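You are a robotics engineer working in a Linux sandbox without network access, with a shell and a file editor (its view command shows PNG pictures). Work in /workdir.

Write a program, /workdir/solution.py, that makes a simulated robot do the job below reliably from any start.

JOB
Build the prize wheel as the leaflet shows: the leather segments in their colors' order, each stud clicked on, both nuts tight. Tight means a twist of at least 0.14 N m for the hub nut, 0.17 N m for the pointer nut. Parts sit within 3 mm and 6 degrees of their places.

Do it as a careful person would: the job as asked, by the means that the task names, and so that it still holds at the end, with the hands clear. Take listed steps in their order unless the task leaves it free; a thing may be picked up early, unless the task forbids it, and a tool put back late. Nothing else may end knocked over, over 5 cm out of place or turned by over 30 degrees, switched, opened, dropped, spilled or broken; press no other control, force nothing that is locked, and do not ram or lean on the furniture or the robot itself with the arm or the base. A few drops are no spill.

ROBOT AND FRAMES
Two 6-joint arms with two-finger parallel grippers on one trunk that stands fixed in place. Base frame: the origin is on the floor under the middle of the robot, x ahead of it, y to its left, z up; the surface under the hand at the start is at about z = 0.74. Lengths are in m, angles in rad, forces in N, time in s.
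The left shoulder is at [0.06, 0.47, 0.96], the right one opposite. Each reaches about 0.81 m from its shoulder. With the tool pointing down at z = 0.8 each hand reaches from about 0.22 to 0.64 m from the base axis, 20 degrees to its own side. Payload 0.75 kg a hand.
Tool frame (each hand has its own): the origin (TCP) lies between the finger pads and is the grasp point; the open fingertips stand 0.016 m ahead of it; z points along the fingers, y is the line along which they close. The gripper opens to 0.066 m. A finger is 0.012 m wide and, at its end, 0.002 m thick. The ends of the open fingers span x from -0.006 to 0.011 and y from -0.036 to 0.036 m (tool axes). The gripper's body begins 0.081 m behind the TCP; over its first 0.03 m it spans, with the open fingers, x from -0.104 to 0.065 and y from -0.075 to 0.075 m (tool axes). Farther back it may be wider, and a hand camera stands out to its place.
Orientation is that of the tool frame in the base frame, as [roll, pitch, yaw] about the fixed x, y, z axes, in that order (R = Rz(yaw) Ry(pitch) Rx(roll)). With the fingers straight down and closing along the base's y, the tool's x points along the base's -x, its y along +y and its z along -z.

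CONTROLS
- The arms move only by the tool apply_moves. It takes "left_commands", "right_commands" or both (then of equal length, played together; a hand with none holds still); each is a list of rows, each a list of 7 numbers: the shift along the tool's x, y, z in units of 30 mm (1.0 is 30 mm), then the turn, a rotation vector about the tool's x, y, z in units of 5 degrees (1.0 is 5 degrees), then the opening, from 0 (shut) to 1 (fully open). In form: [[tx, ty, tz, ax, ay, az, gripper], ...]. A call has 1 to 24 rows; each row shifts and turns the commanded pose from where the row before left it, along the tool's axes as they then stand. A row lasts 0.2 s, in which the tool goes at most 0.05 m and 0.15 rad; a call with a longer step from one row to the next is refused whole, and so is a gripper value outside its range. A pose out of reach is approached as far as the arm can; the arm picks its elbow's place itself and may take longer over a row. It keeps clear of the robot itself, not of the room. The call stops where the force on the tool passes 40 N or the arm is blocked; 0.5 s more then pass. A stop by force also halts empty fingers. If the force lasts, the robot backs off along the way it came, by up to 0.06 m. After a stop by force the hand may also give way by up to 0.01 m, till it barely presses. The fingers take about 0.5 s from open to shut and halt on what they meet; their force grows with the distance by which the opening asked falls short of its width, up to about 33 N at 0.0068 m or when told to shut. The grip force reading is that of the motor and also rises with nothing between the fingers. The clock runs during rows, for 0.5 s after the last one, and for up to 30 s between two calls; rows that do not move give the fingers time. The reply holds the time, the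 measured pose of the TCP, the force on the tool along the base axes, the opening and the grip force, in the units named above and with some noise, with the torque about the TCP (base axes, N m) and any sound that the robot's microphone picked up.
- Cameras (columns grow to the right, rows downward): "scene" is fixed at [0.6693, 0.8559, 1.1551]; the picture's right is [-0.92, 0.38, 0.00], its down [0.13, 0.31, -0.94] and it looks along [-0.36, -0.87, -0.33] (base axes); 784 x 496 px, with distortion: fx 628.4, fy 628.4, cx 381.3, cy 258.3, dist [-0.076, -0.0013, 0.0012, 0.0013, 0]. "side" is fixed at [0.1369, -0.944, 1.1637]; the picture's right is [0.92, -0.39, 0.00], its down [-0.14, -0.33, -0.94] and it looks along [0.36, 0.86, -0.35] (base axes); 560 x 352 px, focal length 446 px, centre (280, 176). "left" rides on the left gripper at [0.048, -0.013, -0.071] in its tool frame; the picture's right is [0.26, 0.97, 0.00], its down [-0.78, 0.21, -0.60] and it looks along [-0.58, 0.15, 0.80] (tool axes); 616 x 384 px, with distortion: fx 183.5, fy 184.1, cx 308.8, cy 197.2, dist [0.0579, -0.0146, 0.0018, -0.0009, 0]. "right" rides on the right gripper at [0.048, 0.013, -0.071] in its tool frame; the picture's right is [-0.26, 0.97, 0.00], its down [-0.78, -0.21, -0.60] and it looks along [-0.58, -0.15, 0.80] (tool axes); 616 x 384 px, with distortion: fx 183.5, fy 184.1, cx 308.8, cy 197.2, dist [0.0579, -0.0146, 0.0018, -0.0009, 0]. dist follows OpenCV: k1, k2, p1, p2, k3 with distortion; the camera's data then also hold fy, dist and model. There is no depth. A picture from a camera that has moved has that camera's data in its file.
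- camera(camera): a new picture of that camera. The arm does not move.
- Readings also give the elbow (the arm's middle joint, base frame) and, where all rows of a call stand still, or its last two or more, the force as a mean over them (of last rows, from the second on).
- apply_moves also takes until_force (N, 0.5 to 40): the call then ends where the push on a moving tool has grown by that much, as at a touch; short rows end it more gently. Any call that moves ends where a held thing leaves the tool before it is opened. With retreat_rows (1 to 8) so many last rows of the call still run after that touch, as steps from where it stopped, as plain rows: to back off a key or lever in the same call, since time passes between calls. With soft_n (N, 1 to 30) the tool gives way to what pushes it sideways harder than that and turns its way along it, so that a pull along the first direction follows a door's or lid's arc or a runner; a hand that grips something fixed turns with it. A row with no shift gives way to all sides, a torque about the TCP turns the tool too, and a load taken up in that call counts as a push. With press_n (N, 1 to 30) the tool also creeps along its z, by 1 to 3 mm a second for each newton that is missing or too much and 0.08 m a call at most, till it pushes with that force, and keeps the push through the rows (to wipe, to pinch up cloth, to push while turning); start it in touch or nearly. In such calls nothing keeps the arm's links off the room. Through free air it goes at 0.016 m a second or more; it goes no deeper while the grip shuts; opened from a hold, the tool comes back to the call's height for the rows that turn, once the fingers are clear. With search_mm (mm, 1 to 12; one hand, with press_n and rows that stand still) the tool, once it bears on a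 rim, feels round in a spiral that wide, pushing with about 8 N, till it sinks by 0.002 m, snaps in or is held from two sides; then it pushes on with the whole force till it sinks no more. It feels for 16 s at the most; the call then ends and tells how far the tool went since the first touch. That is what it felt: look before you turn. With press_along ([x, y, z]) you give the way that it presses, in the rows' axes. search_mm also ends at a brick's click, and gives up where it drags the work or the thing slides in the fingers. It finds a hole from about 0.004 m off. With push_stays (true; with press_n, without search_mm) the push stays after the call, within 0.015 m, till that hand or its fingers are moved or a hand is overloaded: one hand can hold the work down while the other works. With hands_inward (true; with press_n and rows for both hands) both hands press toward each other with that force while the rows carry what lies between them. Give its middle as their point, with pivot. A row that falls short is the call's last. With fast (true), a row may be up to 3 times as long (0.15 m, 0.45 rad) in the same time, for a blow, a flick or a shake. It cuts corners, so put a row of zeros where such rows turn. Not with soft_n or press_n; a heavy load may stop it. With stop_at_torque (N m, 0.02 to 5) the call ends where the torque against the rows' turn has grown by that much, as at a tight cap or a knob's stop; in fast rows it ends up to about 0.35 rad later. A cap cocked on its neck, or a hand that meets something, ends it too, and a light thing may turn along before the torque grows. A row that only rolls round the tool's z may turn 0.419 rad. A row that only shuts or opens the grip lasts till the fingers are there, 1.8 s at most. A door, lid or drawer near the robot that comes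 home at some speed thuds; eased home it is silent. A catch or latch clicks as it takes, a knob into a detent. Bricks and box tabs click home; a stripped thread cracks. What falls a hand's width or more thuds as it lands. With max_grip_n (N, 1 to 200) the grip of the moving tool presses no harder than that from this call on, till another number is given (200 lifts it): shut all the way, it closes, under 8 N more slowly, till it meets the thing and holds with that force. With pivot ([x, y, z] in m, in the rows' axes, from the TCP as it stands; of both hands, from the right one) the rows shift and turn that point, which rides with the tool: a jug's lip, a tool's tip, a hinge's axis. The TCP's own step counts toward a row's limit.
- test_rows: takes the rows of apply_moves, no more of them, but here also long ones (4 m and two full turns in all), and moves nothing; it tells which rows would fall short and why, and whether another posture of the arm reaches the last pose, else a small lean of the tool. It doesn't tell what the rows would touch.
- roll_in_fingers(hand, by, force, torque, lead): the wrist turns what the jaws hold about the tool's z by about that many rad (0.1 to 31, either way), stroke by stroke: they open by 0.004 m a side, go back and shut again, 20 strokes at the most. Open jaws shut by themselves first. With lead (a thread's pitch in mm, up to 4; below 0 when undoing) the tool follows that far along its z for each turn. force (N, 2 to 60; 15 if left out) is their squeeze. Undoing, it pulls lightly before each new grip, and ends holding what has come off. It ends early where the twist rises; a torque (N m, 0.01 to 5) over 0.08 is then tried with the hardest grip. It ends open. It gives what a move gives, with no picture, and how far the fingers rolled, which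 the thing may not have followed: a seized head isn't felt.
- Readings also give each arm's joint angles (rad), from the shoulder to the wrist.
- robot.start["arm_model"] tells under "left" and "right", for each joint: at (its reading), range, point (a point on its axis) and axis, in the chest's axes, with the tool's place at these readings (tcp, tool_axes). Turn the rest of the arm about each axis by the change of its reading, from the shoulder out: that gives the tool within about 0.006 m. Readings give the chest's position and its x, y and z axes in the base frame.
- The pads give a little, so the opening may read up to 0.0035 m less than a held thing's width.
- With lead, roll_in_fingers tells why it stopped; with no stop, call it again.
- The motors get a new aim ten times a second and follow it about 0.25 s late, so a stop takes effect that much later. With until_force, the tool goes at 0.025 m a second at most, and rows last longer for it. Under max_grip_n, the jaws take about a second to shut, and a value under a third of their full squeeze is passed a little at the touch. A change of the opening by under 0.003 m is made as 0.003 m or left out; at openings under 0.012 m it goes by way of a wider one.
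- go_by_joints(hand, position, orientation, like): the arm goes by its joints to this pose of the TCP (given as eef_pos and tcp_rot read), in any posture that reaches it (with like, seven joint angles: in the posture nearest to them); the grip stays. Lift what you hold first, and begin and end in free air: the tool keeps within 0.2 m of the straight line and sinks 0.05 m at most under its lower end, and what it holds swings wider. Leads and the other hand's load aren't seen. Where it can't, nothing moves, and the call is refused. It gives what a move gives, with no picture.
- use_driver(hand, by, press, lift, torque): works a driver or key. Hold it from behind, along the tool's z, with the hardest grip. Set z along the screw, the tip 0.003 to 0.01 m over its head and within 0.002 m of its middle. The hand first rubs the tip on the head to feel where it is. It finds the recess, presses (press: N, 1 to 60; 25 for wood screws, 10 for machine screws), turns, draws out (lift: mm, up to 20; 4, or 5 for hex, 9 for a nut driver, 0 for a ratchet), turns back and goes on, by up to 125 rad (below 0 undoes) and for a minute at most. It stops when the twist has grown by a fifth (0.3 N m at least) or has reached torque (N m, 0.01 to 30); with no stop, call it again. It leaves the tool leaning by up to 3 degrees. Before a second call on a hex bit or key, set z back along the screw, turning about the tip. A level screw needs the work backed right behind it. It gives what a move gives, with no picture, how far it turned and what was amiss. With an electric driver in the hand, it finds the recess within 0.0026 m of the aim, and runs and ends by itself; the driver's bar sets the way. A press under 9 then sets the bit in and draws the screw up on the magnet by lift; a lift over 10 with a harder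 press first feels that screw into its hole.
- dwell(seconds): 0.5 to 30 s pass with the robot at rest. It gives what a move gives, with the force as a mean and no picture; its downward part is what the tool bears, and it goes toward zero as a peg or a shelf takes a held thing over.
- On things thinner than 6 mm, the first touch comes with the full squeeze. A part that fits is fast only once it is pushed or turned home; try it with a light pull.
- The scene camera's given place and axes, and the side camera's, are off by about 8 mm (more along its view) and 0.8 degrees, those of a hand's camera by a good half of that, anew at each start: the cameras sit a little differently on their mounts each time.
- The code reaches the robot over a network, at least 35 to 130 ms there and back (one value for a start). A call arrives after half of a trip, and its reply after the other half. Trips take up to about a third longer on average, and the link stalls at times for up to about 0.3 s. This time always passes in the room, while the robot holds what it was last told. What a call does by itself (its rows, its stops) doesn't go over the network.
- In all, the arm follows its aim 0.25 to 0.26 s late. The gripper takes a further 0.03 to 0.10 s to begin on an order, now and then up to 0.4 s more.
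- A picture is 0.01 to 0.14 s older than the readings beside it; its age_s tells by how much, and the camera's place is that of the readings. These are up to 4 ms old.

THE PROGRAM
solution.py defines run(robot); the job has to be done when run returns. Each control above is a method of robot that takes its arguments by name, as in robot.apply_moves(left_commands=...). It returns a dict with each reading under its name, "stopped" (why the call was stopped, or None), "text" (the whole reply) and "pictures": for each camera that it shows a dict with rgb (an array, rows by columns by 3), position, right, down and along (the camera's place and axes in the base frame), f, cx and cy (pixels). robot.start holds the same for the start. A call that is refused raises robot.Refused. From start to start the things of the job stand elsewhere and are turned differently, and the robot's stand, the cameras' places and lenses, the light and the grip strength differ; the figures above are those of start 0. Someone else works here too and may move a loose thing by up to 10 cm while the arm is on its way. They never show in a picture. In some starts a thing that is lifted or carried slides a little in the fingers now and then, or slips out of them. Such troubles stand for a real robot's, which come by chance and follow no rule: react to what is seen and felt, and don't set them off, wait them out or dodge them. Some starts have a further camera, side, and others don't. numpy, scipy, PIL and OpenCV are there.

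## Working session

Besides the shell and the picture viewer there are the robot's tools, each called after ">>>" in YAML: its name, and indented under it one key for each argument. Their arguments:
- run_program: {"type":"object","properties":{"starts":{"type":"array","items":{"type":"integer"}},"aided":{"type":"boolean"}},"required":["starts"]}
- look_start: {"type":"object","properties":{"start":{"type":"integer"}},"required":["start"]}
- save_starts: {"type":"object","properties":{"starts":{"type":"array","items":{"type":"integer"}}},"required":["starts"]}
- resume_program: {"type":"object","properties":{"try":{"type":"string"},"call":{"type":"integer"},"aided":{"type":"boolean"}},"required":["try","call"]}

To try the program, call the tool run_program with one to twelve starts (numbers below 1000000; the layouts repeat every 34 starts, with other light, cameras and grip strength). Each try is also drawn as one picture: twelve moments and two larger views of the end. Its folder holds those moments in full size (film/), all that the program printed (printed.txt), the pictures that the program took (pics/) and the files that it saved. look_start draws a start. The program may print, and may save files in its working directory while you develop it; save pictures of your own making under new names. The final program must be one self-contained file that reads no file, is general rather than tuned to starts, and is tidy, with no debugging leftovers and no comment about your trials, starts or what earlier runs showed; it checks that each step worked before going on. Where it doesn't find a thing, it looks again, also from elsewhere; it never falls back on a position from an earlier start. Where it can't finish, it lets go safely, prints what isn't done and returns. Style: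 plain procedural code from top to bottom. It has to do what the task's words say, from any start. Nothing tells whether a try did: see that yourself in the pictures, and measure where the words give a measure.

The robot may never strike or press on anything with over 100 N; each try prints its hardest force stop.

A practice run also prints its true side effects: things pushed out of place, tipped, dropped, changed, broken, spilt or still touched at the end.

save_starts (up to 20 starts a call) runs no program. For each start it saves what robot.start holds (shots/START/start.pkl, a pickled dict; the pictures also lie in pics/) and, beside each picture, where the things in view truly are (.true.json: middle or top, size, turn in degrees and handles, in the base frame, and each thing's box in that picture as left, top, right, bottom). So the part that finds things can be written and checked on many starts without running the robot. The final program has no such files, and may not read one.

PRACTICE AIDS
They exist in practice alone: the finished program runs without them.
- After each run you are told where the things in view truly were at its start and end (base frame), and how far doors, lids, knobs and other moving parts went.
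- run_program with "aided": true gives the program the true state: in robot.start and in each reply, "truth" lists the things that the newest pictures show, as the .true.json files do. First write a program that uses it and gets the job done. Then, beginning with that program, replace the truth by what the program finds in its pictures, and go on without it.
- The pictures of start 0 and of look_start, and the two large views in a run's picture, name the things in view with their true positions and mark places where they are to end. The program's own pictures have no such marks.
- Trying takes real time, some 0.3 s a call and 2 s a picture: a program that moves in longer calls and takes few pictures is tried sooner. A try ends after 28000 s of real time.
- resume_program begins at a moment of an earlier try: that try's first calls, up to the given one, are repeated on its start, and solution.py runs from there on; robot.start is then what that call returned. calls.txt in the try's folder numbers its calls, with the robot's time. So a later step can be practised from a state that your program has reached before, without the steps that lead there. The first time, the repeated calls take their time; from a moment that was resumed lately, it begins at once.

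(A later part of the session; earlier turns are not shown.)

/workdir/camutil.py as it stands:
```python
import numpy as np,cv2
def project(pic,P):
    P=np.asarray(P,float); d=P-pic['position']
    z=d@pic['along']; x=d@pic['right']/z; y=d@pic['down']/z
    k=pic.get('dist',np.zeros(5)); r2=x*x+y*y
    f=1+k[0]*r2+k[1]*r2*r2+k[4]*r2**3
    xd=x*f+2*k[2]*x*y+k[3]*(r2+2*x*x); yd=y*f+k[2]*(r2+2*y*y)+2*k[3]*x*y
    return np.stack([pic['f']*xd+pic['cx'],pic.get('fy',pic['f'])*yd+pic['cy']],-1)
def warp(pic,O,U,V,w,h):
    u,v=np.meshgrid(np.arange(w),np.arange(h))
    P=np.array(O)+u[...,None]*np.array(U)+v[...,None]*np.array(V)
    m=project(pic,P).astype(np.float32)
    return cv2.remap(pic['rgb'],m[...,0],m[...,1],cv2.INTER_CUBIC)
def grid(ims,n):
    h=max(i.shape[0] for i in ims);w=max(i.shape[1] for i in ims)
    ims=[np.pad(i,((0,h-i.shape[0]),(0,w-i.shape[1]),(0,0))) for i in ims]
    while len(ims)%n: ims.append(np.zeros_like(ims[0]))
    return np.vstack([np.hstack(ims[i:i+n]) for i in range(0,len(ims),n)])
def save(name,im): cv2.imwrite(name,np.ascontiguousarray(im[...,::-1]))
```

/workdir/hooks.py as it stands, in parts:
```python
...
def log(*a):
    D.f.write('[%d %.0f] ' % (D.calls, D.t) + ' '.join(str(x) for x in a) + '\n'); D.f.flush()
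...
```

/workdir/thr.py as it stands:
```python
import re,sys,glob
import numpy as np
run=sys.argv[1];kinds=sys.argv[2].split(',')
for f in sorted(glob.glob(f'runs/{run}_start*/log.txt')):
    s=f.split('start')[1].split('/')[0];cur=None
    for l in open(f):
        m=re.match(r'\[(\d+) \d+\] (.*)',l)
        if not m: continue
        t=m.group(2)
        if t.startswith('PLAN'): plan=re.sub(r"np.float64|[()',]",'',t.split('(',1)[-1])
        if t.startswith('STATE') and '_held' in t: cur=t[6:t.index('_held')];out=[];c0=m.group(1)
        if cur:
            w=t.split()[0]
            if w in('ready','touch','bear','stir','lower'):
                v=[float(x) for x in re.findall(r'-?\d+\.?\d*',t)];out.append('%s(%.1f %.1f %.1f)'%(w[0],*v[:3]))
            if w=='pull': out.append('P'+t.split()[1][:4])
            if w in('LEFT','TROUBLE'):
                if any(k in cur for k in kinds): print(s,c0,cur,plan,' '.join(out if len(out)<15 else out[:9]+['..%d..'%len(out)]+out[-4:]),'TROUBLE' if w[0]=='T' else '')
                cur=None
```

View /workdir/runs/028_start215/film.png

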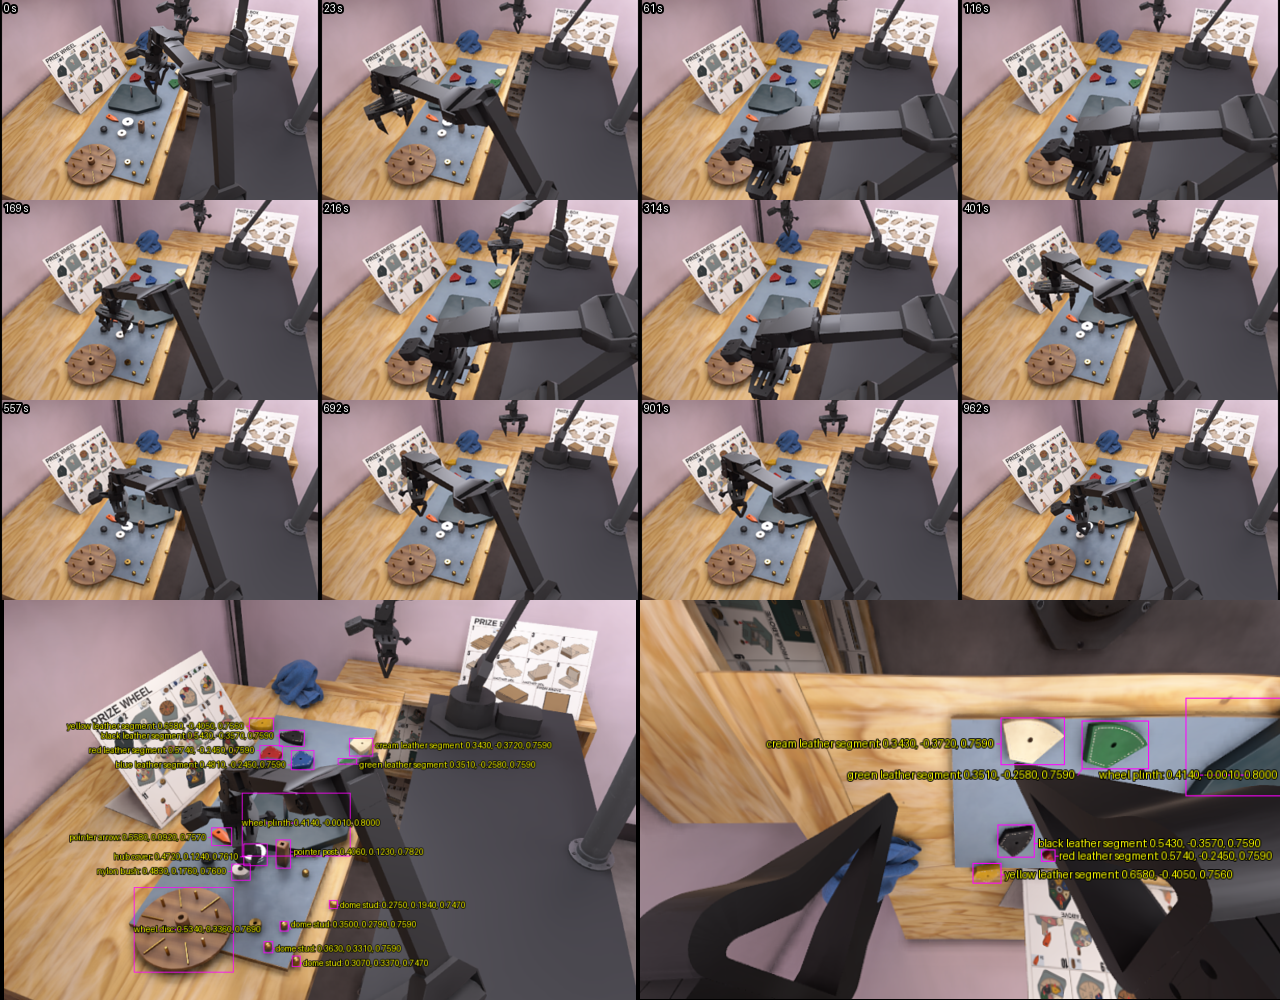

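```bash
cd /workdir; for s in 211 212 214; do echo == $s; sed -n '/STATE pointer nut_held/,$p' runs/028_start$s/log.txt | grep -v "look\|stops so far: 1, the hardest at 40 N'\]" | cut -c1-170 | head -42; done
```

```text
== 211
[1150 1877] STATE pointer nut_held call 1150
[1158 1888] ready [ 0.1  0.2  9.9  0.1 -0.6  0.2]
[1159 1889] touch [-1.2  1.3  5.7 -0.   0.3 -0. ]
[1160 1890] bear [0.1 2.3 5.8 0.3 0.1 0. ] [3.8 3.7 8.4]
[1163 1901] pull 0.19235841873377346 [ -1.4  -0.6 -12.8]
[1163 1901] STATE pointer nut_on call 1163
[1170 1916] regrip [125.2  -0.   93.6] [ 0.5 -0.1 -1.   0.9 -0.6  0.4] 0.0229 11.3 0.1
[1172 1931] stroke False 0.83 0.09273424778541688 0.15 [14.3  9.5 -1.8] 0.0229
[1181 1947] regrip [125.1  -0.1  92.9] [ 0.2  0.4 -0.4  0.7  0.2 -0.5] 0.0229 12.3 0.12
[1183 1961] stroke False 0.83 0.09205887901738878 0.14 [12.6  8.8 -0.1] 0.0229
[1192 1978] regrip [125.1  -0.1  92. ] [-1.1  0.1 -1.3  0.6  0.7 -0.8] 0.0229 12.3 0.12
[1194 1993] stroke False 0.82 0.09116343119902108 0.15 [14.3  9.6 -1. ] 0.0229
[1201 2008] regrip [125.   -0.1  91. ] [ 0.8 -0.2 -0.6  0.5  0.9  0. ] 0.0229 12.0 0.08
[1203 2022] stroke False 0.82 0.09013537673175376 0.15 [14.5  9.9 -1.5] 0.0229
[1211 2039] regrip [125.   -0.1  90.3] [-0.4  0.3  0.5  0.6  0.6 -0.4] 0.0229 11.9 0.12
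[1213 2052] stroke False 0.82 0.0896 0.16 [15.3  8.5 -0.2] 0.0229
[1218 2064] regrip [125.   -0.1  89.8] [ 0.6 -0.1 -1.3  0.9  0.7 -0.1] 0.0229 24.9 0.08
[1232 2076] tighten [ 0.05  0.06  0.06  0.03  0.01  0.03  0.02  0.08  0.04  0.09  0.06 -0.02 -0.03 -0.02] 0.4134367879570355 0.0229
[1238 2086] regrip [125.1  -0.1  89.5] [-0.5  0.  -1.3 -0.1  0.4 -0.1] 0.0234 11.4 0.14
[1240 2101] stroke False 0.82 0.0896 0.21 [13.5  8.9  0.2] 0.0234
[1247 2115] regrip [125.2  -0.1  90. ] [ 0.8 -0.3 -0.2  0.3  0.1 -0.2] 0.0226 25.5 0.09
[1271 2134] tighten [0.16 0.14 0.17 0.18 0.21 0.25 0.2  0.19 0.25 0.19 0.21 0.19 0.17 0.15 0.13 0.18 0.12 0.11 0.06 0.1  0.06 0.06 0.15 0.12] 0.712210601285929 0.0224
[1280 2147] regrip [125.2  -0.1  89.6] [ 0.2  0.1  0.4  0.1 -0.1 -0. ] 0.0231 11.2 0.07
[1281 2154]    REPLY apply_moves {'stop_at_torque': 0.06} ['stops so far: 1, the hardest at 40 N', 'stopped in row 19 (right hand): the held thing left the tool; the comm
[1281 2154] TROUBLE the right arm was stopped: stopped in row 19 (right hand): the held thing left the tool; the commanded pose is now the measured one
[1282 2154] PLAN pointer nut ('right', 0, 0, np.float64(0.0))
[1284 2157] TROUBLE the pointer nut is not where it was
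[1290 2171] match pointer nut 0.04 lean 110 [ -2.  -10.    5.6]
[1290 2171] not found pointer nut 0
[1297 2190] spots pointer nut []
[1297 2190] not found pointer nut 1
[1332 2258] spots pointer nut [0.32 0.32 0.3  0.28 0.26 0.24 0.24 0.24]
[1341 2282] match pointer nut 0.21 lean 180 [ 2.   3.  -0.4]
[1350 2306] match pointer nut 0.26 lean 180 [ 0.   1.  -0.4]
[1350 2306] not found pointer nut 2
[1384 2367] spots pointer nut [0.32 0.3  0.3  0.27 0.24 0.24 0.23 0.22]
[1393 2390] match pointer nut 0.19 lean 180 [ 4.  -1.  -0.4]
[1402 2415] match pointer nut 0.23 lean 180 [ 3.   1.  -0.4]
[1402 2415] not found pointer nut 3
[1402 2415] TROUBLE the pointer nut is not to be found
[1409 2437] match pointer nut 0.04 lean 110 [-7.  -9.   5.6]
[1409 2437] not found pointer nut 0
== 212
[1024 1732] STATE pointer nut_held call 1024
[1033 1744] ready [ 2.2  2.  14.2  0.1 -0.9  0.1]
[1034 1745] touch [-0.9  1.4  4.4  0.3  0.1  0.2]
[1035 1746] bear [-0.7  1.4  4.2  0.3  0.1  0.2] [ 5.5  4.  10.7]
[1038 1758] pull 0.42747542200483046 [-14.2  -6.7 -13.1]
[1038 1758] STATE pointer nut_on call 1038
[1046 1774] regrip [125.3   0.5  93.5] [ 0.5 -0.6  0.7 -0.  -0.4 -0.3] 0.0229 13.1 0.1
[1048 1789] stroke False 0.83 0.09270028634225025 0.12 [10.8  4.8 -5.1] 0.0226
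[1055 1804] regrip [125.2   0.6  92.5] [-0.5 -0.2 -0.7 -0.3  0.6  0. ] 0.0229 10.3 0.06
[1057 1816] stroke False 0.82 0.09171215873049118 0.14 [16.   8.7  0.3] 0.0226
[1065 1832] regrip [125.1   0.6  91.8] [ 0.5 -0.3  0.1 -0.7  0.9  0.3] 0.0229 13.5 0.11
[1067 1842] stroke False 0.82 0.09095863973088393 0.08 [15.2  8.  -3.5] 0.0229
[1076 1859] regrip [125.1   0.6  90.8] [ 2.  -0.6  0.1 -0.1  0.6 -0.8] 0.0229 13.8 0.06
[1078 1873] stroke False 0.83 0.0899549501547598 0.07 [15.2  7.  -3.6] 0.0229
[1087 1889] regrip [125.1   0.6  89.9] [-3.4 -0.3  4.6 -0.7 -0.2 -0. ] 0.0235 10.9 0.09
[1088 1891]    REPLY apply_moves {'stop_at_torque': 0.06} ['stopped in row 3 (right hand): the torque grew by the amount asked; the commanded pose is now the measured one
[1088 1891] stroke True 0.02 0.08989698149269777 -0.15 [9.9 5.7 3.4] 0.0229
[1096 1901] regrip [125.1   0.7  89.6] [ 0.6  0.4 -1.   0.2 -0.1 -0.1] 0.0223 28.0 -0.1
[1104 1908] tighten [0.08 0.04 0.08 0.06 0.04 0.07 0.04 0.04] 0.23696095918805182 0.0223
[1112 1919] regrip [125.1   0.7  89.6] [-0.   0.2 -1.1  0.4 -0.1  0.7] 0.0232 13.4 0.13
[1114 1932] stroke False 0.83 0.0896 0.1 [14.3  7.1 -2.8] 0.0229
[1123 1944] regrip [125.1   0.7  89.1] [-1.6  0.3 -1.6  0.5  0.2 -0.6] 0.0229 27.9 0.08
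[1133 1953] tighten [ 0.06 -0.03  0.08  0.04 -0.    0.1   0.06  0.02  0.06  0.04] 0.29375911439858693 0.0226
[1141 1964] regrip [125.1   0.7  89.1] [ 0.8  0.3 -0.   0.4  0.6  0.2] 0.0229 14.2 0.1
[1143 1980] stroke False 0.82 0.0896 0.14 [15.9  7.5  0.3] 0.0229
[1151 1992] regrip [125.1   0.7  89. ] [-0.4 -0.2 -0.6 -0.6  0.1 -0.3] 0.0229 28.1 0.11
[1161 2000] tighten [ 0.2   0.22  0.16  0.08  0.11  0.08  0.01  0.01  0.02 -0.04] 0.29599933285397717 0.0223
[1167 2010] regrip [125.1   0.7  88.7] [ 2.3 -0.3 -0.3 -0.1  0.3 -0.3] 0.0229 10.6 0.06
[1168 2017]    REPLY apply_moves {'stop_at_torque': 0.06} ['stopped in row 15 (right hand): the held thing left the tool; the commanded pose is now the measured one']
[1168 2017] TROUBLE the right arm was stopped: stopped in row 15 (right hand): the held thing left the tool; the commanded pose is now the measured one
[1169 2018] PLAN pointer nut ('right', 0, 0, np.float64(0.03))
[1171 2022] TROUBLE the pointer nut is not where it was
[1177 2036] match pointer nut 0.05 lean 0 [-3.   0.  -0.3]
[1177 2036] not found pointer nut 0
[1184 2054] spots pointer nut [0.2]
[1191 2074] match pointer nut 0.36 lean 110 [-2.  -3.   5.6]
[1191 2074] not found pointer nut 1
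[1226 2143] spots pointer nut [0.34 0.31 0.28 0.25 0.23 0.23 0.23 0.23]
[1235 2167] match pointer nut 0.26 lean 180 [ 3.   3.  -0.4]
[1244 2193] match pointer nut 0.21 lean 180 [ 2.   2.  -0.4]
[1244 2193] not found pointer nut 2
[1278 2255] spots pointer nut [0.3  0.28 0.27 0.25 0.24 0.23 0.23 0.22]
== 214
[1020 1687] STATE pointer nut_held call 1020
[1029 1700] ready [ 0.5 -0.7 13.1 -0.3 -0.3  0.2]
[1030 1701] touch [-0.7  0.6  4.8  0.1  0.   0. ]
[1031 1702] bear [-0.7  0.7  4.7  0.5 -0.  -0.2] [ 6.6  3.7 11.1]
[1034 1713] pull -0.09823107297024514 [-1.2  0.8 -9.4]
[1034 1713] STATE pointer nut_on call 1034
[1042 1730] regrip [125.4   0.5  93.9] [-0.2 -0.1  1.2 -0.1  0.  -0.7] 0.0233 11.0 0.11
[1044 1744] stroke False 0.83 0.0930438063439472 0.15 [16.6  9.4 -3. ] 0.0233
[1053 1760] regrip [125.4   0.7  93.1] [ 0.8 -0.4 -3.4 -0.   0.2 -0.1] 0.023 12.0 0.1
[1055 1776] stroke False 0.83 0.0922868014338684 0.18 [14.3  6.4 -0.6] 0.0228
[1062 1791] regrip [125.4   0.9  92.4] [-1.9 -0.3  4.4 -0.9  0.4 -0.1] 0.0228 10.8 0.08
[1064 1806] stroke False 0.83 0.09152756155378902 0.11 [15.1  7.6 -0.1] 0.0228
[1072 1822] regrip [125.5   0.9  91.7] [-1.5  0.   3.5 -0.  -0.7  0.1] 0.0228 12.7 0.08
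[1074 1836] stroke False 0.83 0.090886534594424 0.18 [14.4  8.3 -1.9] 0.0228
[1083 1853] regrip [125.4   0.9  90.9] [-2.7 -0.3  1.4 -0.2 -0.6  0.1] 0.0228 11.1 0.12
[1085 1867] stroke False 0.83 0.09011840688725221 0.13 [16.2  7.1 -0.3] 0.0228
[1094 1884] regrip [125.4   1.   90.1] [ 0.3  0.2 -0.6  0.9 -0.3  0.1] 0.0228 11.0 0.09
[1096 1901] stroke False 0.83 0.0896 0.1 [ 6.1  4.  -4.9] 0.0228
[1102 1910] regrip [125.6   1.   90.1] [-0.2 -0.  -0.7  1.  -0.3 -0.2] 0.0228 33.4 0.1
[1120 1926] tighten [0.15 0.23 0.26 0.25 0.21 0.25 0.19 0.15 0.15 0.17 0.08 0.1  0.03 0.06 0.17 0.24 0.27 0.35] 0.5315411066170613 0.0223
[1124 1929] LEFT pointer nut [-0.4 -0.5 -0.9  0.3 -0.5 -0. ] T:far
[1124 1929] STATE pointer nut call 1124
[1124 1929] wheel 0.3504088068064092
[1125 1933] DONE
[1125 1933] END 243 pics 3371 s real
```

```bash
cd /workdir; cat > t29.py <<'E'
from dev import *
import re
import matplotlib; matplotlib.use('Agg'); import matplotlib.pyplot as plt
fig,ax=plt.subplots(4,4,figsize=(16,12));k=0
for s in (204,205,207,208,211,212,213,214):
    dr=pickle.load(open(f'runs/028_start{s}/drives.pkl','rb'));L=open(f'runs/028_start{s}/log.txt').read().split('\n')
    rg=[(int(l[1:].split()[0]),l) for l in L if '] regrip' in l];ti=[(int(l[1:].split()[0]),l) for l in L if '] tighten' in l]
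    for c,l in [ti[0],ti[-1]]:
        c0,l0=[r for r in rg if r[0]<c][-1]
        d=[x for x in dr if c0<x[0]<=c]
        free=[x for x in dr if c0-12<x[0]<c0 and abs(x[6][5]-x[4][1][5])>0.5][-1]
        q=np.array([x[6][5] for x in d]);cmd=np.array([x[5][-1][5] for x in d]);tq=np.array([x[2][5] for x in d])
        a=ax.flat[k];k+=1;a.plot(q-q[0],tq,'o-');a.plot(q-q[0],(cmd-q)*10.4,'x-');a.set_title('%d grip %s fr %s'%(s,l0.split()[-2],l0.split()[-1]));a.grid();a.set_ylim(0,0.7)
plt.tight_layout();plt.savefig('v/a.png',dpi=70)
E
python3 t29.py
```

```text
Traceback (most recent call last):
  File "/workdir/t29.py", line 3, in <module>
    import matplotlib; matplotlib.use('Agg'); import matplotlib.pyplot as plt
    ^^^^^^^^^^^^^^^^^
ModuleNotFoundError: No module named 'matplotlib'
```

```bash
cd /workdir; cat > t29.py <<'E'
from dev import *
np.set_printoptions(precision=2,linewidth=250)
for s in (204,205,207,208,211,212,213,214):
    dr=pickle.load(open(f'runs/028_start{s}/drives.pkl','rb'));L=open(f'runs/028_start{s}/log.txt').read().split('\n')
    rg=[(int(l[1:].split()[0]),l) for l in L if '] regrip' in l];ti=[(int(l[1:].split()[0]),l) for l in L if '] tighten' in l]
    for c,l in [ti[0],ti[-1]]:
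        c0,l0=[r for r in rg if r[0]<c][-1]
        d=[x for x in dr if c0<x[0]<=c]
        q=np.array([x[6] for x in d]);cmd=np.array([x[5][-1] for x in d]);tq=np.array([x[2] for x in d])
        print(s,c,'grip',l0.split()[-2],'fr',l0.split()[-1],' '.join(l0.split()[3:-3]))
        print('   read',tq[:,5]);print('   defl',(cmd-q)[:,5]*10.4)
        if len(d)>9: print('   fx  ',tq[:,0].round());print('   fy  ',tq[:,1].round());print('   fz  ',tq[:,2].round());print('   defl4',(cmd-q)[:,3]*10.4)
E
python3 t29.py
```

```text
204 1227 grip 33.0 fr -0.07 [ 0.2 0. 79.2] [ 0.1 0.1 -1.6 0.4 -0.2 -0.4]
   read [0.41 0.45]
   defl [0.21 0.29]
204 1466 grip 33.3 fr 0.12 [126.6 0. 89.2] [-0.4 -0.5 -0.1 0.4 0.6 -0.8]
   read [0.25 0.25 0.29 0.35 0.4  0.47]
   defl [0.14 0.09 0.11 0.12 0.12 0.12]
205 995 grip 33.2 fr 0.15 [ 0.2 0.7 79.9] [ 0.3 -0.5 -0.2 -0.1 -0.1 -0.6]
   read [0.3  0.26 0.39 0.47]
   defl [0.14 0.14 0.2  0.21]
205 1210 grip 32.7 fr 0.08 [124.8 0.7 89.4] [ 0.8 0.1 -0.1 -0. 0.2 -1. ]
   read [0.34 0.38 0.33 0.44 0.41]
   defl [0.14 0.13 0.14 0.19 0.18]
207 898 grip 33.1 fr 0.1 [-0.1 -0.2 80.1] [ 0.9 -0.1 -0.8 -0.1 0.1 -0.1]
   read [0.34 0.38 0.27 0.49 0.59]
   defl [0.12 0.17 0.14 0.19 0.23]
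207 1160 grip 33.3 fr 0.12 [125.7 0.2 89.8] [-0. -0.1 -0.6 0.1 0.6 -0.3]
   read [0.28 0.34 0.3  0.2  0.3  0.3  0.22 0.26 0.32 0.29 0.4  0.43]
   defl [0.14 0.15 0.11 0.11 0.17 0.12 0.12 0.12 0.22 0.15 0.17 0.17]
   fx   [ 1.  2.  7. 21. 10. 10.  6. 18. 11. 16.  9.  6.]
   fy   [-0.  1.  3. 12.  6.  5.  4. 10.  6. 10.  4.  4.]
   fz   [ 2.  5.  0. -0.  1.  1. -1.  1. -1.  1.  0. -0.]
   defl4 [-0.02 -0.03 -0.02 -0.03 -0.02 -0.02 -0.04  0.04 -0.04  0.    0.03  0.02]
208 1072 grip 32.3 fr -0.19 [-0.1 -0.1 80.2] [-1. -0.2 -0.5 -0. 1.3 -0.5]
   read [0.51 0.57]
   defl [0.2 0.3]
208 1292 grip 32.7 fr -0.11 [125.2 0.8 90. ] [-1.7 0.6 -1.4 0.1 -0.2 -0.1]
   read [0.36 0.25 0.41 0.43]
   defl [0.2  0.15 0.23 0.2 ]
211 1004 grip 25.3 fr 0.06 [-0.5 -0.2 79.7] [-0.2 -0.3 -1.7 0. -0.6 -0.6]
   read [0.28 0.31 0.3  0.32 0.34]
   defl [0.18 0.17 0.16 0.14 0.16]
211 1271 grip 25.5 fr 0.09 [125.2 -0.1 90. ] [ 0.8 -0.3 -0.2 0.3 0.1 -0.2]
   read [0.27 0.25 0.28 0.29 0.32 0.36 0.31 0.3  0.36 0.3  0.32 0.3  0.28 0.26 0.24 0.29 0.23 0.22 0.17 0.21 0.17 0.17 0.26 0.23]
   defl [0.15 0.1  0.1  0.14 0.19 0.15 0.17 0.19 0.2  0.21 0.11 0.15 0.13 0.14 0.12 0.13 0.12 0.07 0.06 0.12 0.04 0.1  0.07 0.12]
   fx   [ 14.   8.  13.   8.  15.  15.   6.  -6.   4.  12. -11. -10. -12. -12.   4. -12. -12. -11. -12. -13. -12. -13. -13.  -8.]
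   fy   [ 10.   5.   8.   5.  10.  11.   3.  -6.   2.   7. -10.  -8. -11. -10.   1. -10. -11. -10. -10.  -9. -10. -10.  -8.  -5.]
   fz   [ 0. -1. -0. -0.  0. -0. -1. -6. -1. -1.  0.  0.  0.  0.  5.  1. -0. -0.  0. -0. -0. -1.  0.  1.]
   defl4 [-0.01 -0.03 -0.03 -0.04 -0.02 -0.02 -0.02 -0.03 -0.02 -0.03 -0.02 -0.02 -0.01 -0.03 -0.03 -0.02 -0.03  0.04  0.01  0.01  0.01  0.    0.01  0.03]
212 899 grip 28.4 fr 0.04 [ 0.1 0.2 79. ] [-0.9 -0.1 -1. 0.1 -0.3 -0.1]
   read [0.22 0.27 0.3  0.33 0.44]
   defl [0.2  0.13 0.14 0.22 0.17]
212 1161 grip 28.1 fr 0.11 [125.1 0.7 89. ] [-0.4 -0.2 -0.6 -0.6 0.1 -0.3]
   read [0.3  0.31 0.25 0.18 0.2  0.17 0.1  0.1  0.12 0.05]
   defl [0.17 0.13 0.05 0.09 0.02 0.06 0.07 0.05 0.09 0.08]
   fx   [-10.  -9.  -5. -15. -15.  -2.  -2. -13.  -8. -10.]
   fy   [-5. -5. -3. -8. -9. -1. -1. -8. -6. -6.]
   fz   [0. 1. 2. 1. 1. 4. 3. 0. 2. 0.]
   defl4 [ 0.02  0.04 -0.02  0.02  0.02 -0.   -0.01  0.01 -0.02 -0.02]
213 1181 grip 33.4 fr -0.13 [-0.7 -0.2 80.7] [-0.6 0.5 -0.6 -0.3 1. 0.1]
   read [0.26 0.3  0.37 0.39]
   defl [0.15 0.16 0.15 0.17]
213 1401 grip 33.0 fr 0.15 [125.2 -0.3 90.6] [ 1.2 -0.5 0.1 0.3 0.5 -0.3]
   read [0.19 0.21 0.26 0.35 0.29 0.34 0.32 0.38 0.36 0.44 0.42]
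   defl [0.07 0.15 0.14 0.13 0.13 0.17 0.2  0.15 0.19 0.24 0.21]
   fx   [ 3.  3.  7. -6. -2.  2. -7. -9. -9. -9. -9.]
   fy   [  4.   3.   7.  -6.  -2.   1.  -7.  -9.  -9.  -8. -10.]
   fz   [ 0. -0. -1. -2. -2. -2.  0.  1.  2.  1.  1.]
   defl4 [0.04 0.01 0.   0.   0.02 0.04 0.02 0.03 0.03 0.03 0.03]
214 871 grip 32.8 fr 0.13 [ 0. 0.6 79.3] [-0.4 -0.6 -0.8 0. -0.7 -0.2]
   read [0.38 0.38]
   defl [0.23 0.17]
214 1120 grip 33.4 fr 0.1 [125.6 1. 90.1] [-0.2 -0. -0.7 1. -0.3 -0.2]
   read [0.25 0.33 0.36 0.35 0.31 0.35 0.29 0.25 0.25 0.27 0.18 0.2  0.13 0.16 0.27 0.34 0.37 0.45]
   defl [0.16 0.13 0.14 0.16 0.15 0.18 0.18 0.12 0.1  0.1  0.06 0.16 0.1  0.07 0.11 0.11 0.12 0.13]
   fx   [ 15.   7.  -4.  -9. -10.   9.  14.  14.  17.  12.  18.  13. -16. -13. -14. -12.  17.   9.]
   fy   [ 7.  2. -4. -8. -6.  4.  7.  6.  9.  6. 10.  7. -9. -6. -7. -7.  9.  4.]
   fz   [-1. -1. -7.  0.  0. -0.  1. -0.  0.  0. -0. -0. -0.  0. -1.  1.  0.  1.]
   defl4 [-0.03 -0.03 -0.02 -0.03 -0.02 -0.03 -0.03 -0.02 -0.03 -0.04  0.04 -0.04 -0.01  0.03 -0.02  0.    0.03  0.04]
```

```bash
cd /workdir; f() { awk -v a=$2 -v b=$3 '{n=substr($1,2)+0} n>=a && n<=b' runs/028_start$1/log.txt | grep -v "  track\|look mat\|stops so far: 1, the hardest at 40 N'\]" | cut -c1-${4:-150}; }; echo 204; f 204 355 372; echo 213; f 213 795 900; echo 211; f 211 595 620; python3 thr.py 028 stud
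```

```text
204
[358 565] ready [-0.4 -1.3 16.6 -1.1 -0.5  0.8]
[359 566] touch [ 0.3 -1.9 16.  -0.7 -0.7 -0.1]
[360 567] bear [ 0.7 -2.1 15.7 -0.7 -0.8 -0.6] [-4.1  5.2 29.1]
[361 570] stir [ 0.6 -1.8 16.1 -0.4 -0.8 -0.6] [ 6.2 -7.5 22. ]
[364 572] look stud2+87 plin+88 disc-45 blue?70 crea?92 red+76 gree+90 blac-52 yell-37
[368 580] ready [ 2.3 -1.1 16.2 -0.3 -1.  -0.5]
[369 581] touch [ 3.2 -2.1 16.  -0.5 -0.4  0.1]
[370 583]    REPLY apply_moves {} ['stops so far: 1, the hardest at 40 N', 'stopped in row 1 (left hand): the force on the tool passed its limit at 40
[370 583] TROUBLE the left arm was stopped: stopped in row 1 (left hand): the force on the tool passed its limit at 40 N (the readings are from after 
213
[796 1252] PRESS stud 3 right 0.0 0.0006488410596156081
[798 1254] look plin+63 disc+48 blue+86 crea+79 red?90 gree?85 blac+63 yell+87 stud3-37
[801 1260] push 3 [ 1.5 -0.2  2.2 -0.3  0.5  0.3] [-0.9  1.   3.6]
[802 1261] push 12 [ 3.3 -1.3  5.4  0.1  1.1 -0.1] [-0.8  1.   9.2]
[803 1262] push 17 [ 5.2  0.   7.7  0.1  1.6 -0.3] [-0.8  0.5 10.8]
[804 1263] push 22 [ 7.8  1.4 10.9  0.   2.  -0.4] [-2.6  2.6 10.6]
[805 1264] push 27 [11.   2.6 14.3  0.1  2.4 -0.7] [-2.6  3.9 10.7]
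[807 1266] PRESS stud 3 right 0.0 0.0006485044922757916
[809 1268] look plin+67 disc+53 blue+72 crea+70 red?90 gree?85 blac?63 yell+87 stud3-26
[813 1273] push 3 [ 1.6  0.4  2.7 -0.1  0.4  0.2] [-1.3  1.1  3.9]
[814 1274] push 12 [ 3.6 -0.3  5.6  0.   0.7  0.2] [-0.1  0.4  8.3]
[815 1275] push 17 [ 6.9  0.7  8.1 -0.   1.5  0.1] [-3.4 -2.  10. ]
[816 1276] push 22 [ 8.4  2.1 12.3  0.2  2.  -0.5] [-1.8  0.2 10.2]
[817 1277] push 27 [10.6  2.5 14.8  0.1  2.6 -0.5] [-3.1  1.2 10.1]
[819 1279] PRESS stud 3 right 0.0 0.000649406648393351
[821 1281] look plin+67 disc+53 blue+72 crea+70 red?90 gree?85 blac?63 yell+85 stud3-42
[824 1286] push 3 [ 1.6  0.4  2.3  0.   0.2 -0. ] [-1.1  1.9  3.4]
[825 1287] push 12 [3.4 0.1 5.7 0.1 0.5 0. ] [0.2 3.4 9.8]
[826 1288] push 17 [ 4.7  1.   7.2 -0.   0.8 -0. ] [-1.8  1.7 11.8]
[827 1289] push 22 [ 7.6  2.2 11.2  0.1  1.6 -0.3] [-2.1  2.6 11.3]
[828 1290] push 27 [10.5  2.7 14.3 -0.   2.1 -0.3] [-3.2  1.4 11.9]
[830 1292] PRESS stud 3 right 0.0 0.0006492601756619483
[832 1294] look plin+64 disc+53 blue+70 crea+70 red?90 gree?85 blac+74 yell+87 stud3-30
[837 1301] push 3 [1.8 0.9 2.4 0.  0.1 0. ] [-0.9  1.   3.1]
[838 1302] push 12 [ 4.   0.2  5.4  0.   0.7 -0.3] [-1.4  2.3  8.5]
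[839 1303] push 17 [ 5.2  1.   6.7  0.   1.1 -0.4] [-2.9  1.  11.5]
[840 1304] push 22 [ 8.7  2.2 10.4 -0.1  1.6 -0.4] [-0.2  2.2 10.8]
[841 1305] push 27 [11.5  3.3 14.4 -0.   2.6 -0.8] [-3.2  2.6 11. ]
[843 1307]    REPLY apply_moves {} ['stopped in row 2 (right hand): the held thing left the tool; the commanded pose is now the measured one']
[843 1307] TROUBLE the right arm was stopped: stopped in row 2 (right hand): the held thing left the tool; the commanded pose is now the measured one
[843 1307] PRESS stud 4 right 0.0 0.0007245231623462212
[845 1310] look plin+82 disc+47 blue?70 crea?70 red+77 gree+67 blac+65 yell+76 stud4+94
[850 1316] push 3 [-0.8 -1.1 -0.8  0.1 -0.3 -0.2] [ 0.7 -0.7  6.3]
[851 1317]    REPLY apply_moves {} ['heard: snap']
[851 1317] push 12 [-1.  -0.8  0.5  0.4 -0.4 -0.3] [-0.8 -0.7 13.7]
[853 1319] PRESS stud 5 right 0.0 0.0007633891942026645
[855 1321] look plin+72 disc+49 blue+85 crea+68 red+68 gree+67 blac+58 yell+88 stud5+93
[857 1324] push 3 [-0.6 -0.1 -1.1  0.5 -0.4 -0.2] [-0.4 -2.6  9.9]
[858 1325]    REPLY apply_moves {} ['heard: snap']
[858 1325] push 12 [-0.4 -0.5  0.2  0.6 -0.3 -0.2] [-0.8 -1.1 15.1]
[860 1327] PRESS stud 6 right 0.0 0.0006772246141020526
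[862 1330] look plin+69 disc+57 blue+65 crea+92 red+67 gree+79 blac+71 yell+72 stud6+83
[867 1335] push 3 [ 0.4 -0.4 -1.   0.2 -0.4 -0.3] [-0.4 -1.2  7.7]
[868 1336] push 12 [ 1.8  2.2  1.   0.2 -0.2 -0.7] [ 0.5  1.6 14.3]
[869 1337]    REPLY apply_moves {} ['heard: snap']
[869 1337] push 17 [ 3.8  6.6  5.1  0.   0.5 -1.3] [-3.4 -0.9 15.2]
[871 1339] STATE clicked call 871
[871 1339] PLAN cover ('right', 15, 0, np.float64(1.28))
[873 1343] look cove+60 mat+97
[875 1344] look cove+75
[877 1346] grasp cover [ 0.2  0.5 -0.1 -0.3 -0.2  0.2]
[880 1349] look cove+82
[880 1349] held 0.0497 [-0.1  0.3  1.1 -0.1 -0.5  0.2]
[880 1349] STATE cover_held call 880
[882 1352] look cove+88 plin+84 disc+47 blue?65 crea+89 red+66 gree?79 blac+61 yell+78
[884 1354] look cove+88 plin?84 disc+58 blue+64 crea+75 red+60 gree?79 blac+65 yell+80
[885 1356] ready [-0.  -0.4 29.1 -0.4 -0.2  0.2]
[886 1358] touch [ 0.2  1.  12.5  0.4 -0.  -0.2]
[887 1358] bear [ 0.1  0.9 12.1  0.4 -0.  -0.2] [-4.3 -3.9 12. ]
[888 1362] stir [-0.1  1.1 11.8  0.1  0.  -0.2] [ -6.2 -11.5  12. ]
[889 1365] stir [-0.1  1.1 11.7  0.1  0.  -0.2] [ -5.2 -10.5  12.2]
[892 1367] look cove+89 plin+98 disc+55 blue+57 crea+80 red+63 gree?79 blac+80 yell+76
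[893 1369] ready [-0.3  0.4 29.7 -0.   0.1 -0.2]
[894 1371] touch [-0.5  1.1 11.5  0.3  0.2 -0.1]
[895 1372] bear [-0.5  1.  11.4  0.3  0.   0.3] [-1.7 -0.3 13.8]
[896 1375] stir [-0.4  1.1 11.3  0.2 -0.   0.5] [ -6.8 -10.7  11.4]
[897 1378] stir [-0.2  1.1 11.5  0.3 -0.2  0.1] [-4.4 -9.3 10.1]
[900 1381] look cove+86 plin+99 disc+52 blue?57 crea+80 red+60 gree?79 blac+75 yell+71
211
[595 924] touch [-4.6 -5.4 18.8 -1.2  0.  -0.7]
[596 924] bear [-4.2 -5.1 17.8 -1.  -0.3 -0.8] [-12.5  10.   27.6]
[597 928] stir [-4.5 -6.5 16.6 -1.2 -0.7 -0.9] [-0.9 -7.9 18. ]
[600 929] look stud5+52 plin+98 disc-36 blue-51 crea?39 red-45 gree+73 blac+88 yell?86
[604 936] ready [ 1.9  3.6  7.9  0.3 -0.1 -0.1]
[605 937] touch [ 4.5  2.8  2.2  0.6 -0.1  0.6]
[606 938] bear [ 4.7  3.9 -1.4  0.9 -0.1  0.6] [ 0.2 -3.8  6.6]
[607 939] lower [ 4.9  3.1 -2.1  0.7 -0.1  0.6] [-0.4 -0.2 10.6]
[611 943] look plin+88 disc+45 blue-49 crea-47 red+66 gree+64 blac+70 yell?86 stud5-37
[611 943] LEFT stud 5 [0. 0. 0. 0. 0. 0.] T:far
[611 943] STATE stud 5 call 611
[612 951]    REPLY apply_moves {} ['heard: thud']
[619 964] match stud 6 1.09 lean 90 [ 2.  -2.  -0.5]
[619 964] located stud 6 [0.325 0.401 0.747] lean 90 T:[-11.   1.  -0.] y8 t90 z[0.739, 0.756]
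[619 964] RIGHT stud 6 left 3.4551860451131677 15.003183631949462
204 287 stud 1 left 10 0 1.83 r(-1.1 0.2 11.7) t(0.2 -0.4 7.1) b(0.9 0.0 3.6) l(1.5 0.5 -0.9) 
204 320 stud 2 left 15 0 2.21 r(0.0 -4.4 19.6) t(0.6 -4.5 18.8) b(0.2 -3.3 18.5) s(1.5 -2.4 18.5) r(2.0 1.2 17.1) t(5.1 -0.2 16.3) b(5.3 -0.2 16.0) s(5.5 1.1 16.3) r(5.9 1.9 15.9) ..18.. b(0.7 -2.1 15.7) s(0.6 -1.8 16.1) r(2.3 -1.1 16.2) t(3.2 -2.1 16.0) TROUBLE
204 391 stud 2 left 10 0 2.17 r(0.8 -0.9 12.7) t(-1.0 0.9 7.9) b(-1.0 1.0 6.6) s(-1.4 0.3 6.9) r(0.1 -0.1 12.3) t(-2.6 0.1 6.9) b(-2.7 0.1 6.8) s(-2.6 -0.2 6.9) r(0.7 -0.2 12.2) t(1.6 -0.8 6.7) b(1.5 2.1 1.4) l(1.6 0.2 -1.7) 
204 452 stud 3 left 10 0 1.87 r(-0.3 0.3 11.9) t(1.1 -1.1 9.5) b(0.4 0.8 6.1) s(1.9 2.6 3.5) l(2.5 2.3 -1.1) 
204 493 stud 4 left 10 0 1.92 r(0.3 0.1 11.7) t(0.3 1.5 6.6) b(0.3 0.1 6.4) s(0.3 0.6 6.7) r(-0.1 -1.8 15.2) t(0.3 0.5 7.4) b(-0.3 -0.0 6.2) s(3.4 4.1 0.2) l(3.5 2.6 -1.9) 
204 546 stud 5 left 10 0 2.03 r(0.3 0.3 11.7) t(0.8 0.7 5.7) b(1.1 1.1 4.3) l(1.0 1.2 -0.7) 
204 579 stud 6 left -25 0 3.16 r(0.7 -3.7 21.4) t(0.9 -3.9 21.0) b(0.9 -4.2 21.1) s(1.0 -3.5 21.4) r(-0.1 -4.4 20.9) t(0.8 -5.7 20.6) b(4.6 3.5 9.4) s(4.8 8.5 -1.6) l(5.8 6.0 -1.8) 
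205 260 stud 1 right 5 0 1.61 r(-0.3 -0.2 11.9) t(-0.0 0.8 6.6) b(-1.1 -0.8 1.6) l(-0.9 -1.1 -0.6) 
205 290 stud 2 left 10 0 1.71 r(-0.0 -0.1 12.0) t(0.6 -1.4 8.0) b(0.7 -1.0 7.0) s(-1.0 0.8 1.9) l(-0.4 0.6 -0.2) 
205 321 stud 3 left 5 0 1.83 r(-0.1 -0.3 11.9) t(-0.3 -0.2 7.3) b(-1.1 0.2 4.2) l(-1.2 -0.2 0.8) 
205 369 stud 4 left 5 0 1.52 r(0.5 0.3 11.5) t(-0.5 -2.0 8.2) b(-0.2 -2.0 7.2) s(-0.8 -2.1 7.1) r(-1.2 -0.8 13.7) t(-0.5 -1.1 7.4) b(-0.3 -1.0 7.2) s(-0.2 -0.3 7.0) r(1.5 -0.2 14.1) ..48.. r(-2.2 1.9 11.7) t(-3.0 0.1 8.5) b(-3.3 0.3 6.7) s(-3.6 0.5 6.5) TROUBLE
205 510 stud 4 left 5 0 1.47 r(-0.2 0.4 11.4) t(0.4 0.8 7.8) b(-2.5 0.1 1.8) l(-1.5 0.3 -0.6) 
205 564 stud 5 right 5 0 1.8 r(-0.3 -0.5 11.7) t(0.3 0.8 7.5) b(0.4 0.9 6.3) s(0.3 -0.1 6.6) r(0.5 0.2 11.5) t(0.6 0.3 7.3) b(0.8 0.1 6.5) s(0.6 -0.7 6.7) r(0.3 -0.1 11.2) t(1.1 -1.3 7.5) b(0.0 -1.2 1.8) l(1.1 -1.3 -1.6) 
205 750 stud 6 left 5 0 2.28 r(0.1 0.4 12.1) t(0.5 0.4 6.3) b(0.3 1.4 2.4) l(0.3 1.4 -0.2) 
207 406 stud 1 left 0 0 1.2 r(0.4 -0.6 14.0) t(-0.8 -1.6 8.1) b(-1.3 -2.1 7.2) s(-1.1 -2.6 6.8) r(-0.6 -0.5 14.9) t(1.0 0.5 6.2) b(0.3 1.8 1.9) l(0.3 2.0 -0.5) 
207 447 stud 2 left 0 0 1.32 r(1.5 1.4 12.9) t(0.2 -0.5 5.9) b(-0.7 -0.5 2.6) l(-0.8 -0.3 -0.3) 
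207 479 stud 3 left 5 0 1.62 r(-0.2 -0.4 11.0) t(-0.1 -0.7 8.1) b(-0.2 -0.7 7.2) s(-0.3 -0.7 7.0) r(0.2 0.3 11.6) t(0.2 0.2 7.0) b(-1.4 0.9 2.3) l(-1.6 1.5 -0.5) 
207 518 stud 4 left 10 0 2.43 r(-0.2 0.0 12.9) t(0.1 0.4 8.6) b(-2.3 2.4 1.7) l(0.3 0.6 0.0) 
207 552 stud 5 left 20 0 3.6 r(-0.4 -0.3 13.0) t(1.2 0.2 8.0) b(1.7 1.2 6.3) s(1.8 4.9 2.3) l(3.0 4.5 -0.2) 
207 628 stud 6 left 0 0 2.28 r(1.0 1.4 11.5) t(0.5 -1.4 7.5) b(0.3 0.3 2.8) l(0.3 0.2 0.4) 
208 315 stud 1 left 10 0 2.01 r(0.2 0.1 13.0) t(0.1 -1.2 9.3) b(-1.8 -0.5 7.2) s(-1.3 -0.5 7.1) r(-0.9 0.0 11.3) t(0.3 -1.4 8.3) b(0.1 -0.8 6.9) s(-0.9 -0.5 7.0) r(2.0 -1.0 11.6) ..20.. r(-0.4 -1.4 12.9) t(-0.6 -1.6 7.2) b(-1.6 0.2 4.2) l(-1.3 0.0 0.8) 
208 386 stud 2 left 15 0 2.03 r(0.5 -0.7 13.1) t(-0.9 -1.8 8.4) b(0.4 3.8 0.2) l(0.2 0.6 -0.6) 
208 422 stud 3 right 10 0 2.14 r(-2.6 -0.8 11.5) t(-0.5 -0.9 9.1) b(-0.0 -1.0 7.9) s(-0.8 -2.2 8.0) r(0.6 -0.3 15.2) t(0.1 2.3 9.3) b(0.8 1.2 8.1) s(0.0 1.0 8.2) r(0.7 -0.1 10.9) ..48.. r(-3.1 0.6 11.7) t(-3.0 3.2 8.5) b(-2.7 3.1 8.0) s(-2.6 4.3 7.9) TROUBLE
208 560 stud 3 right 10 0 2.16 r(-0.3 -0.3 11.1) t(-0.0 0.2 5.5) b(-1.3 -5.0 0.2) l(0.4 -3.0 0.1) 
208 612 stud 4 left 10 0 2.24 r(0.7 -1.1 13.8) t(-0.4 -1.5 7.0) b(-1.0 -1.2 4.5) l(-0.5 -1.7 0.4) 
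208 689 stud 5 left 10 0 2.88 r(0.4 -0.1 10.3) t(0.3 -1.2 7.0) b(-0.1 -0.5 4.9) s(-0.5 -0.8 4.7) r(0.2 -0.7 12.3) t(0.4 -0.8 7.0) b(0.1 -0.5 6.3) s(-0.2 -0.8 2.0) l(0.7 -0.4 0.5) 
208 741 stud 6 left 10 0 2.95 r(0.0 -0.2 11.3) t(1.0 0.0 6.9) b(-2.6 -0.9 3.3) l(-2.0 -0.8 0.5) 
210 290 stud 1 left 0 0 1.11 r(0.1 -1.2 9.7) t(1.3 0.1 7.3) b(0.5 1.0 1.9) l(0.7 0.2 0.1) 
210 396 stud 2 left 0 0 1.58 r(0.7 -0.2 11.1) t(-0.4 -1.2 8.7) b(0.3 1.2 3.4) l(0.4 0.8 0.7) 
210 459 stud 3 left 10 0 1.86 r(1.8 -0.4 13.2) t(0.3 -0.5 7.1) b(-1.6 3.6 2.4) l(-0.7 1.9 0.3) 
210 576 stud 4 left 15 0 2.17 r(-1.7 2.1 9.4) t(-0.1 -0.9 8.1) b(0.5 -1.3 7.6) s(-0.1 0.3 7.8) r(0.2 0.6 11.5) t(1.7 -1.2 8.2) b(-0.9 1.2 2.8) l(-0.3 -0.5 0.2) 
211 343 stud 1 left 5 0 1.86 r(-0.2 -0.6 12.1) t(-0.1 -0.2 8.2) b(-0.0 0.3 6.9) s(0.9 0.6 7.1) r(0.2 -0.4 11.6) t(0.2 1.1 6.7) b(0.5 1.1 3.0) l(0.6 1.0 -0.1) 
211 381 stud 2 left 10 0 2.33 r(0.2 0.0 11.1) t(0.3 -1.0 8.8) b(0.3 0.1 7.9) s(0.6 0.2 7.8) r(0.1 0.3 12.1) t(1.6 -0.6 8.8) b(0.6 2.1 3.9) l(0.6 0.8 0.3) 
211 423 stud 3 left 15 0 2.42 r(1.0 -0.1 13.5) t(-0.9 -1.5 8.5) b(-0.8 -1.4 7.0) s(-0.5 -1.8 6.9) r(-0.5 -0.9 13.9) t(1.9 0.3 6.2) b(-0.3 2.7 0.9) l(1.3 1.2 0.2) 
211 470 stud 4 right 20 0 2.3 r(-0.0 0.1 11.7) t(0.1 0.2 8.1) b(0.2 -0.1 7.3) s(-0.3 -0.3 7.3) r(0.3 -0.2 12.7) t(0.1 -0.6 7.9) b(-0.6 -1.2 6.8) s(-0.6 -1.4 6.8) r(1.7 0.0 12.6) ..28.. r(-1.5 -0.7 12.4) t(-1.7 0.1 6.4) b(-4.0 -1.7 4.4) l(-3.3 -1.4 -1.3) 
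211 586 stud 5 left 5 0 1.25 r(-5.3 -6.1 19.5) t(-4.6 -5.4 18.8) b(-4.2 -5.1 17.8) s(-4.5 -6.5 16.6) r(1.9 3.6 7.9) t(4.5 2.8 2.2) b(4.7 3.9 -1.4) l(4.9 3.1 -2.1) 
211 670 stud 6 left 5 0 2.24 r(0.4 0.6 11.5) t(0.2 -1.4 7.8) b(1.5 1.0 3.5) l(1.4 1.4 -1.3) 
212 331 stud 1 right 0 0 1.51 r(0.4 0.2 12.8) t(-0.1 1.2 6.7) b(-1.3 -0.9 1.6) l(0.1 0.1 -0.6) 
212 366 stud 2 left 15 0 2.17 r(0.4 0.6 11.3) t(0.9 1.3 7.5) b(0.8 1.8 6.3) s(1.8 1.6 6.0) r(0.4 -0.3 12.3) t(-0.5 -0.9 7.3) b(-0.8 -0.4 6.1) s(-0.5 0.1 6.1) r(-0.0 0.7 10.7) ..20.. r(0.2 -1.6 13.8) t(0.6 -1.8 6.7) b(-1.8 0.6 -0.8) l(0.2 -0.2 -2.0) 
212 434 stud 3 left -30 0 3.69 r(0.4 0.1 12.1) t(-0.3 0.3 6.0) b(-0.3 1.3 4.4) l(0.4 0.0 4.4) s(0.4 -0.4 4.5) l(0.7 -0.6 4.2) s(0.6 -0.0 4.4) l(0.0 0.6 4.2) s(0.4 -0.1 4.4) 
212 490 stud 4 left 10 0 2.64 r(-0.1 0.2 11.3) t(0.8 -0.7 7.7) b(2.5 3.8 1.4) l(2.7 3.0 0.9) 
212 544 stud 5 right -5 0 2.89 r(-0.6 1.7 13.0) t(0.4 1.6 7.7) b(-0.6 1.1 3.7) l(-0.7 1.2 0.9) 
212 602 stud 6 right -5 0 2.98 r(0.3 0.4 12.2) t(-0.4 0.3 8.6) b(-0.5 0.6 8.0) s(-0.0 -0.0 7.5) r(-0.5 -0.3 12.7) t(0.5 -0.6 8.4) b(-0.7 -1.3 3.4) l(-0.3 -0.8 -0.0) 
213 324 stud 1 right 0 0 1.04 r(-0.2 -2.0 12.1) t(2.8 0.3 8.5) b(2.7 1.1 7.3) s(2.8 1.0 7.0) r(-1.5 -2.1 11.4) t(2.4 1.6 8.1) b(2.0 2.1 6.9) s(-0.8 1.5 5.6) r(1.6 -1.8 10.3) ..44.. r(2.4 0.9 12.6) t(2.9 1.6 7.8) b(2.8 1.9 4.6) l(0.3 1.9 0.7) 
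213 445 stud 2 right 0 0 1.12 r(0.6 0.1 12.6) t(-0.3 1.5 8.0) b(-0.1 1.7 6.8) s(-0.0 1.6 6.9) r(0.1 0.1 12.6) t(-1.3 0.1 6.9) b(-1.0 -0.5 6.7) s(-0.8 0.2 6.8) r(1.4 0.7 14.2) t(1.7 -0.8 6.3) b(0.7 -2.3 2.3) l(1.4 -1.4 -0.5) 
213 499 stud 3 right 15 0 2.5 r(-0.4 -0.1 11.5) t(0.4 1.2 7.9) b(0.6 1.0 7.6) s(0.7 1.0 7.5) r(0.3 0.0 12.6) t(-0.0 0.2 7.7) b(-0.3 -0.1 7.0) s(0.6 0.3 7.1) r(1.5 -0.2 12.3) ..43.. l(2.3 -2.6 2.7) s(4.4 -2.0 2.4) l(3.6 -2.3 1.8) s(2.3 -2.1 1.5) 
213 607 stud 4 left 10 0 2.56 r(-0.2 0.5 13.0) t(-0.2 -2.3 9.7) b(-1.6 -2.1 7.4) s(-0.3 -1.7 9.0) r(0.4 0.0 12.7) t(-0.3 -0.5 9.3) b(-2.3 -0.1 7.4) s(-1.0 -2.0 9.0) r(-0.4 0.2 12.9) ..32.. r(1.0 -1.2 12.5) t(1.1 -2.2 8.2) b(0.5 0.9 2.2) l(0.9 -0.3 1.3) 
213 703 stud 5 left 10 0 3.05 r(-1.2 0.2 11.5) t(1.7 -0.6 8.6) b(-1.4 1.7 3.1) l(-0.1 0.6 1.3) 
213 753 stud 6 left 5 0 1.79 r(0.2 0.0 11.1) t(-0.0 0.5 4.0) b(-0.8 0.5 2.9) l(-1.0 0.5 1.1) 
214 302 stud 1 right 0 0 1.38 r(-0.2 0.0 11.2) t(-0.9 0.3 7.2) b(-0.6 0.7 7.0) s(-0.8 1.3 7.1) r(1.0 0.6 12.1) t(0.2 0.1 5.0) b(-0.2 -0.6 0.6) l(-0.3 -0.6 -0.7) 
214 343 stud 2 left 10 0 2.36 r(-0.2 0.1 12.3) t(1.6 1.0 6.1) b(1.5 1.0 6.1) s(-0.0 1.6 6.2) r(-1.0 0.4 10.8) t(-0.7 -1.6 9.6) b(-1.9 0.4 6.6) s(-2.8 0.5 6.9) r(1.2 -0.0 12.7) t(0.4 -1.2 7.7) b(0.5 -0.1 4.9) s(-2.8 -0.5 0.2) l(-2.5 -0.2 -0.7) 
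214 390 stud 3 right 30 0 3.44 r(-0.2 0.4 13.2) t(-0.1 -0.1 8.8) b(-1.4 -0.3 7.9) s(-1.2 -0.7 7.7) r(-0.6 1.9 12.5) t(-0.1 1.0 8.7) b(-0.2 -0.0 7.3) s(-2.1 -0.7 7.5) r(1.4 0.5 11.4) t(0.7 -0.1 5.7) b(-3.2 -1.1 2.4) l(-0.9 -0.4 0.2) 
214 480 stud 4 left 10 0 1.94 r(-0.5 -0.5 12.3) t(0.6 -0.4 6.6) b(0.4 0.4 2.9) l(0.3 0.1 -0.4) 
214 527 stud 5 left 10 0 2.39 r(-0.6 0.5 12.4) t(2.0 1.6 8.7) b(0.1 1.7 6.9) s(0.3 1.3 8.3) r(0.3 0.2 11.8) t(-0.9 -1.1 7.5) b(-1.3 -0.8 6.3) s(-2.3 -1.8 6.4) r(1.2 -0.1 10.9) t(0.5 -0.4 7.1) b(0.8 1.0 5.1) s(1.6 1.9 1.7) l(1.6 1.4 -1.8) 
214 595 stud 6 right 0 0 1.94 r(0.1 0.4 11.9) t(0.7 -0.5 7.1) b(0.2 -0.6 3.7) l(-0.2 -0.9 0.1) 
```

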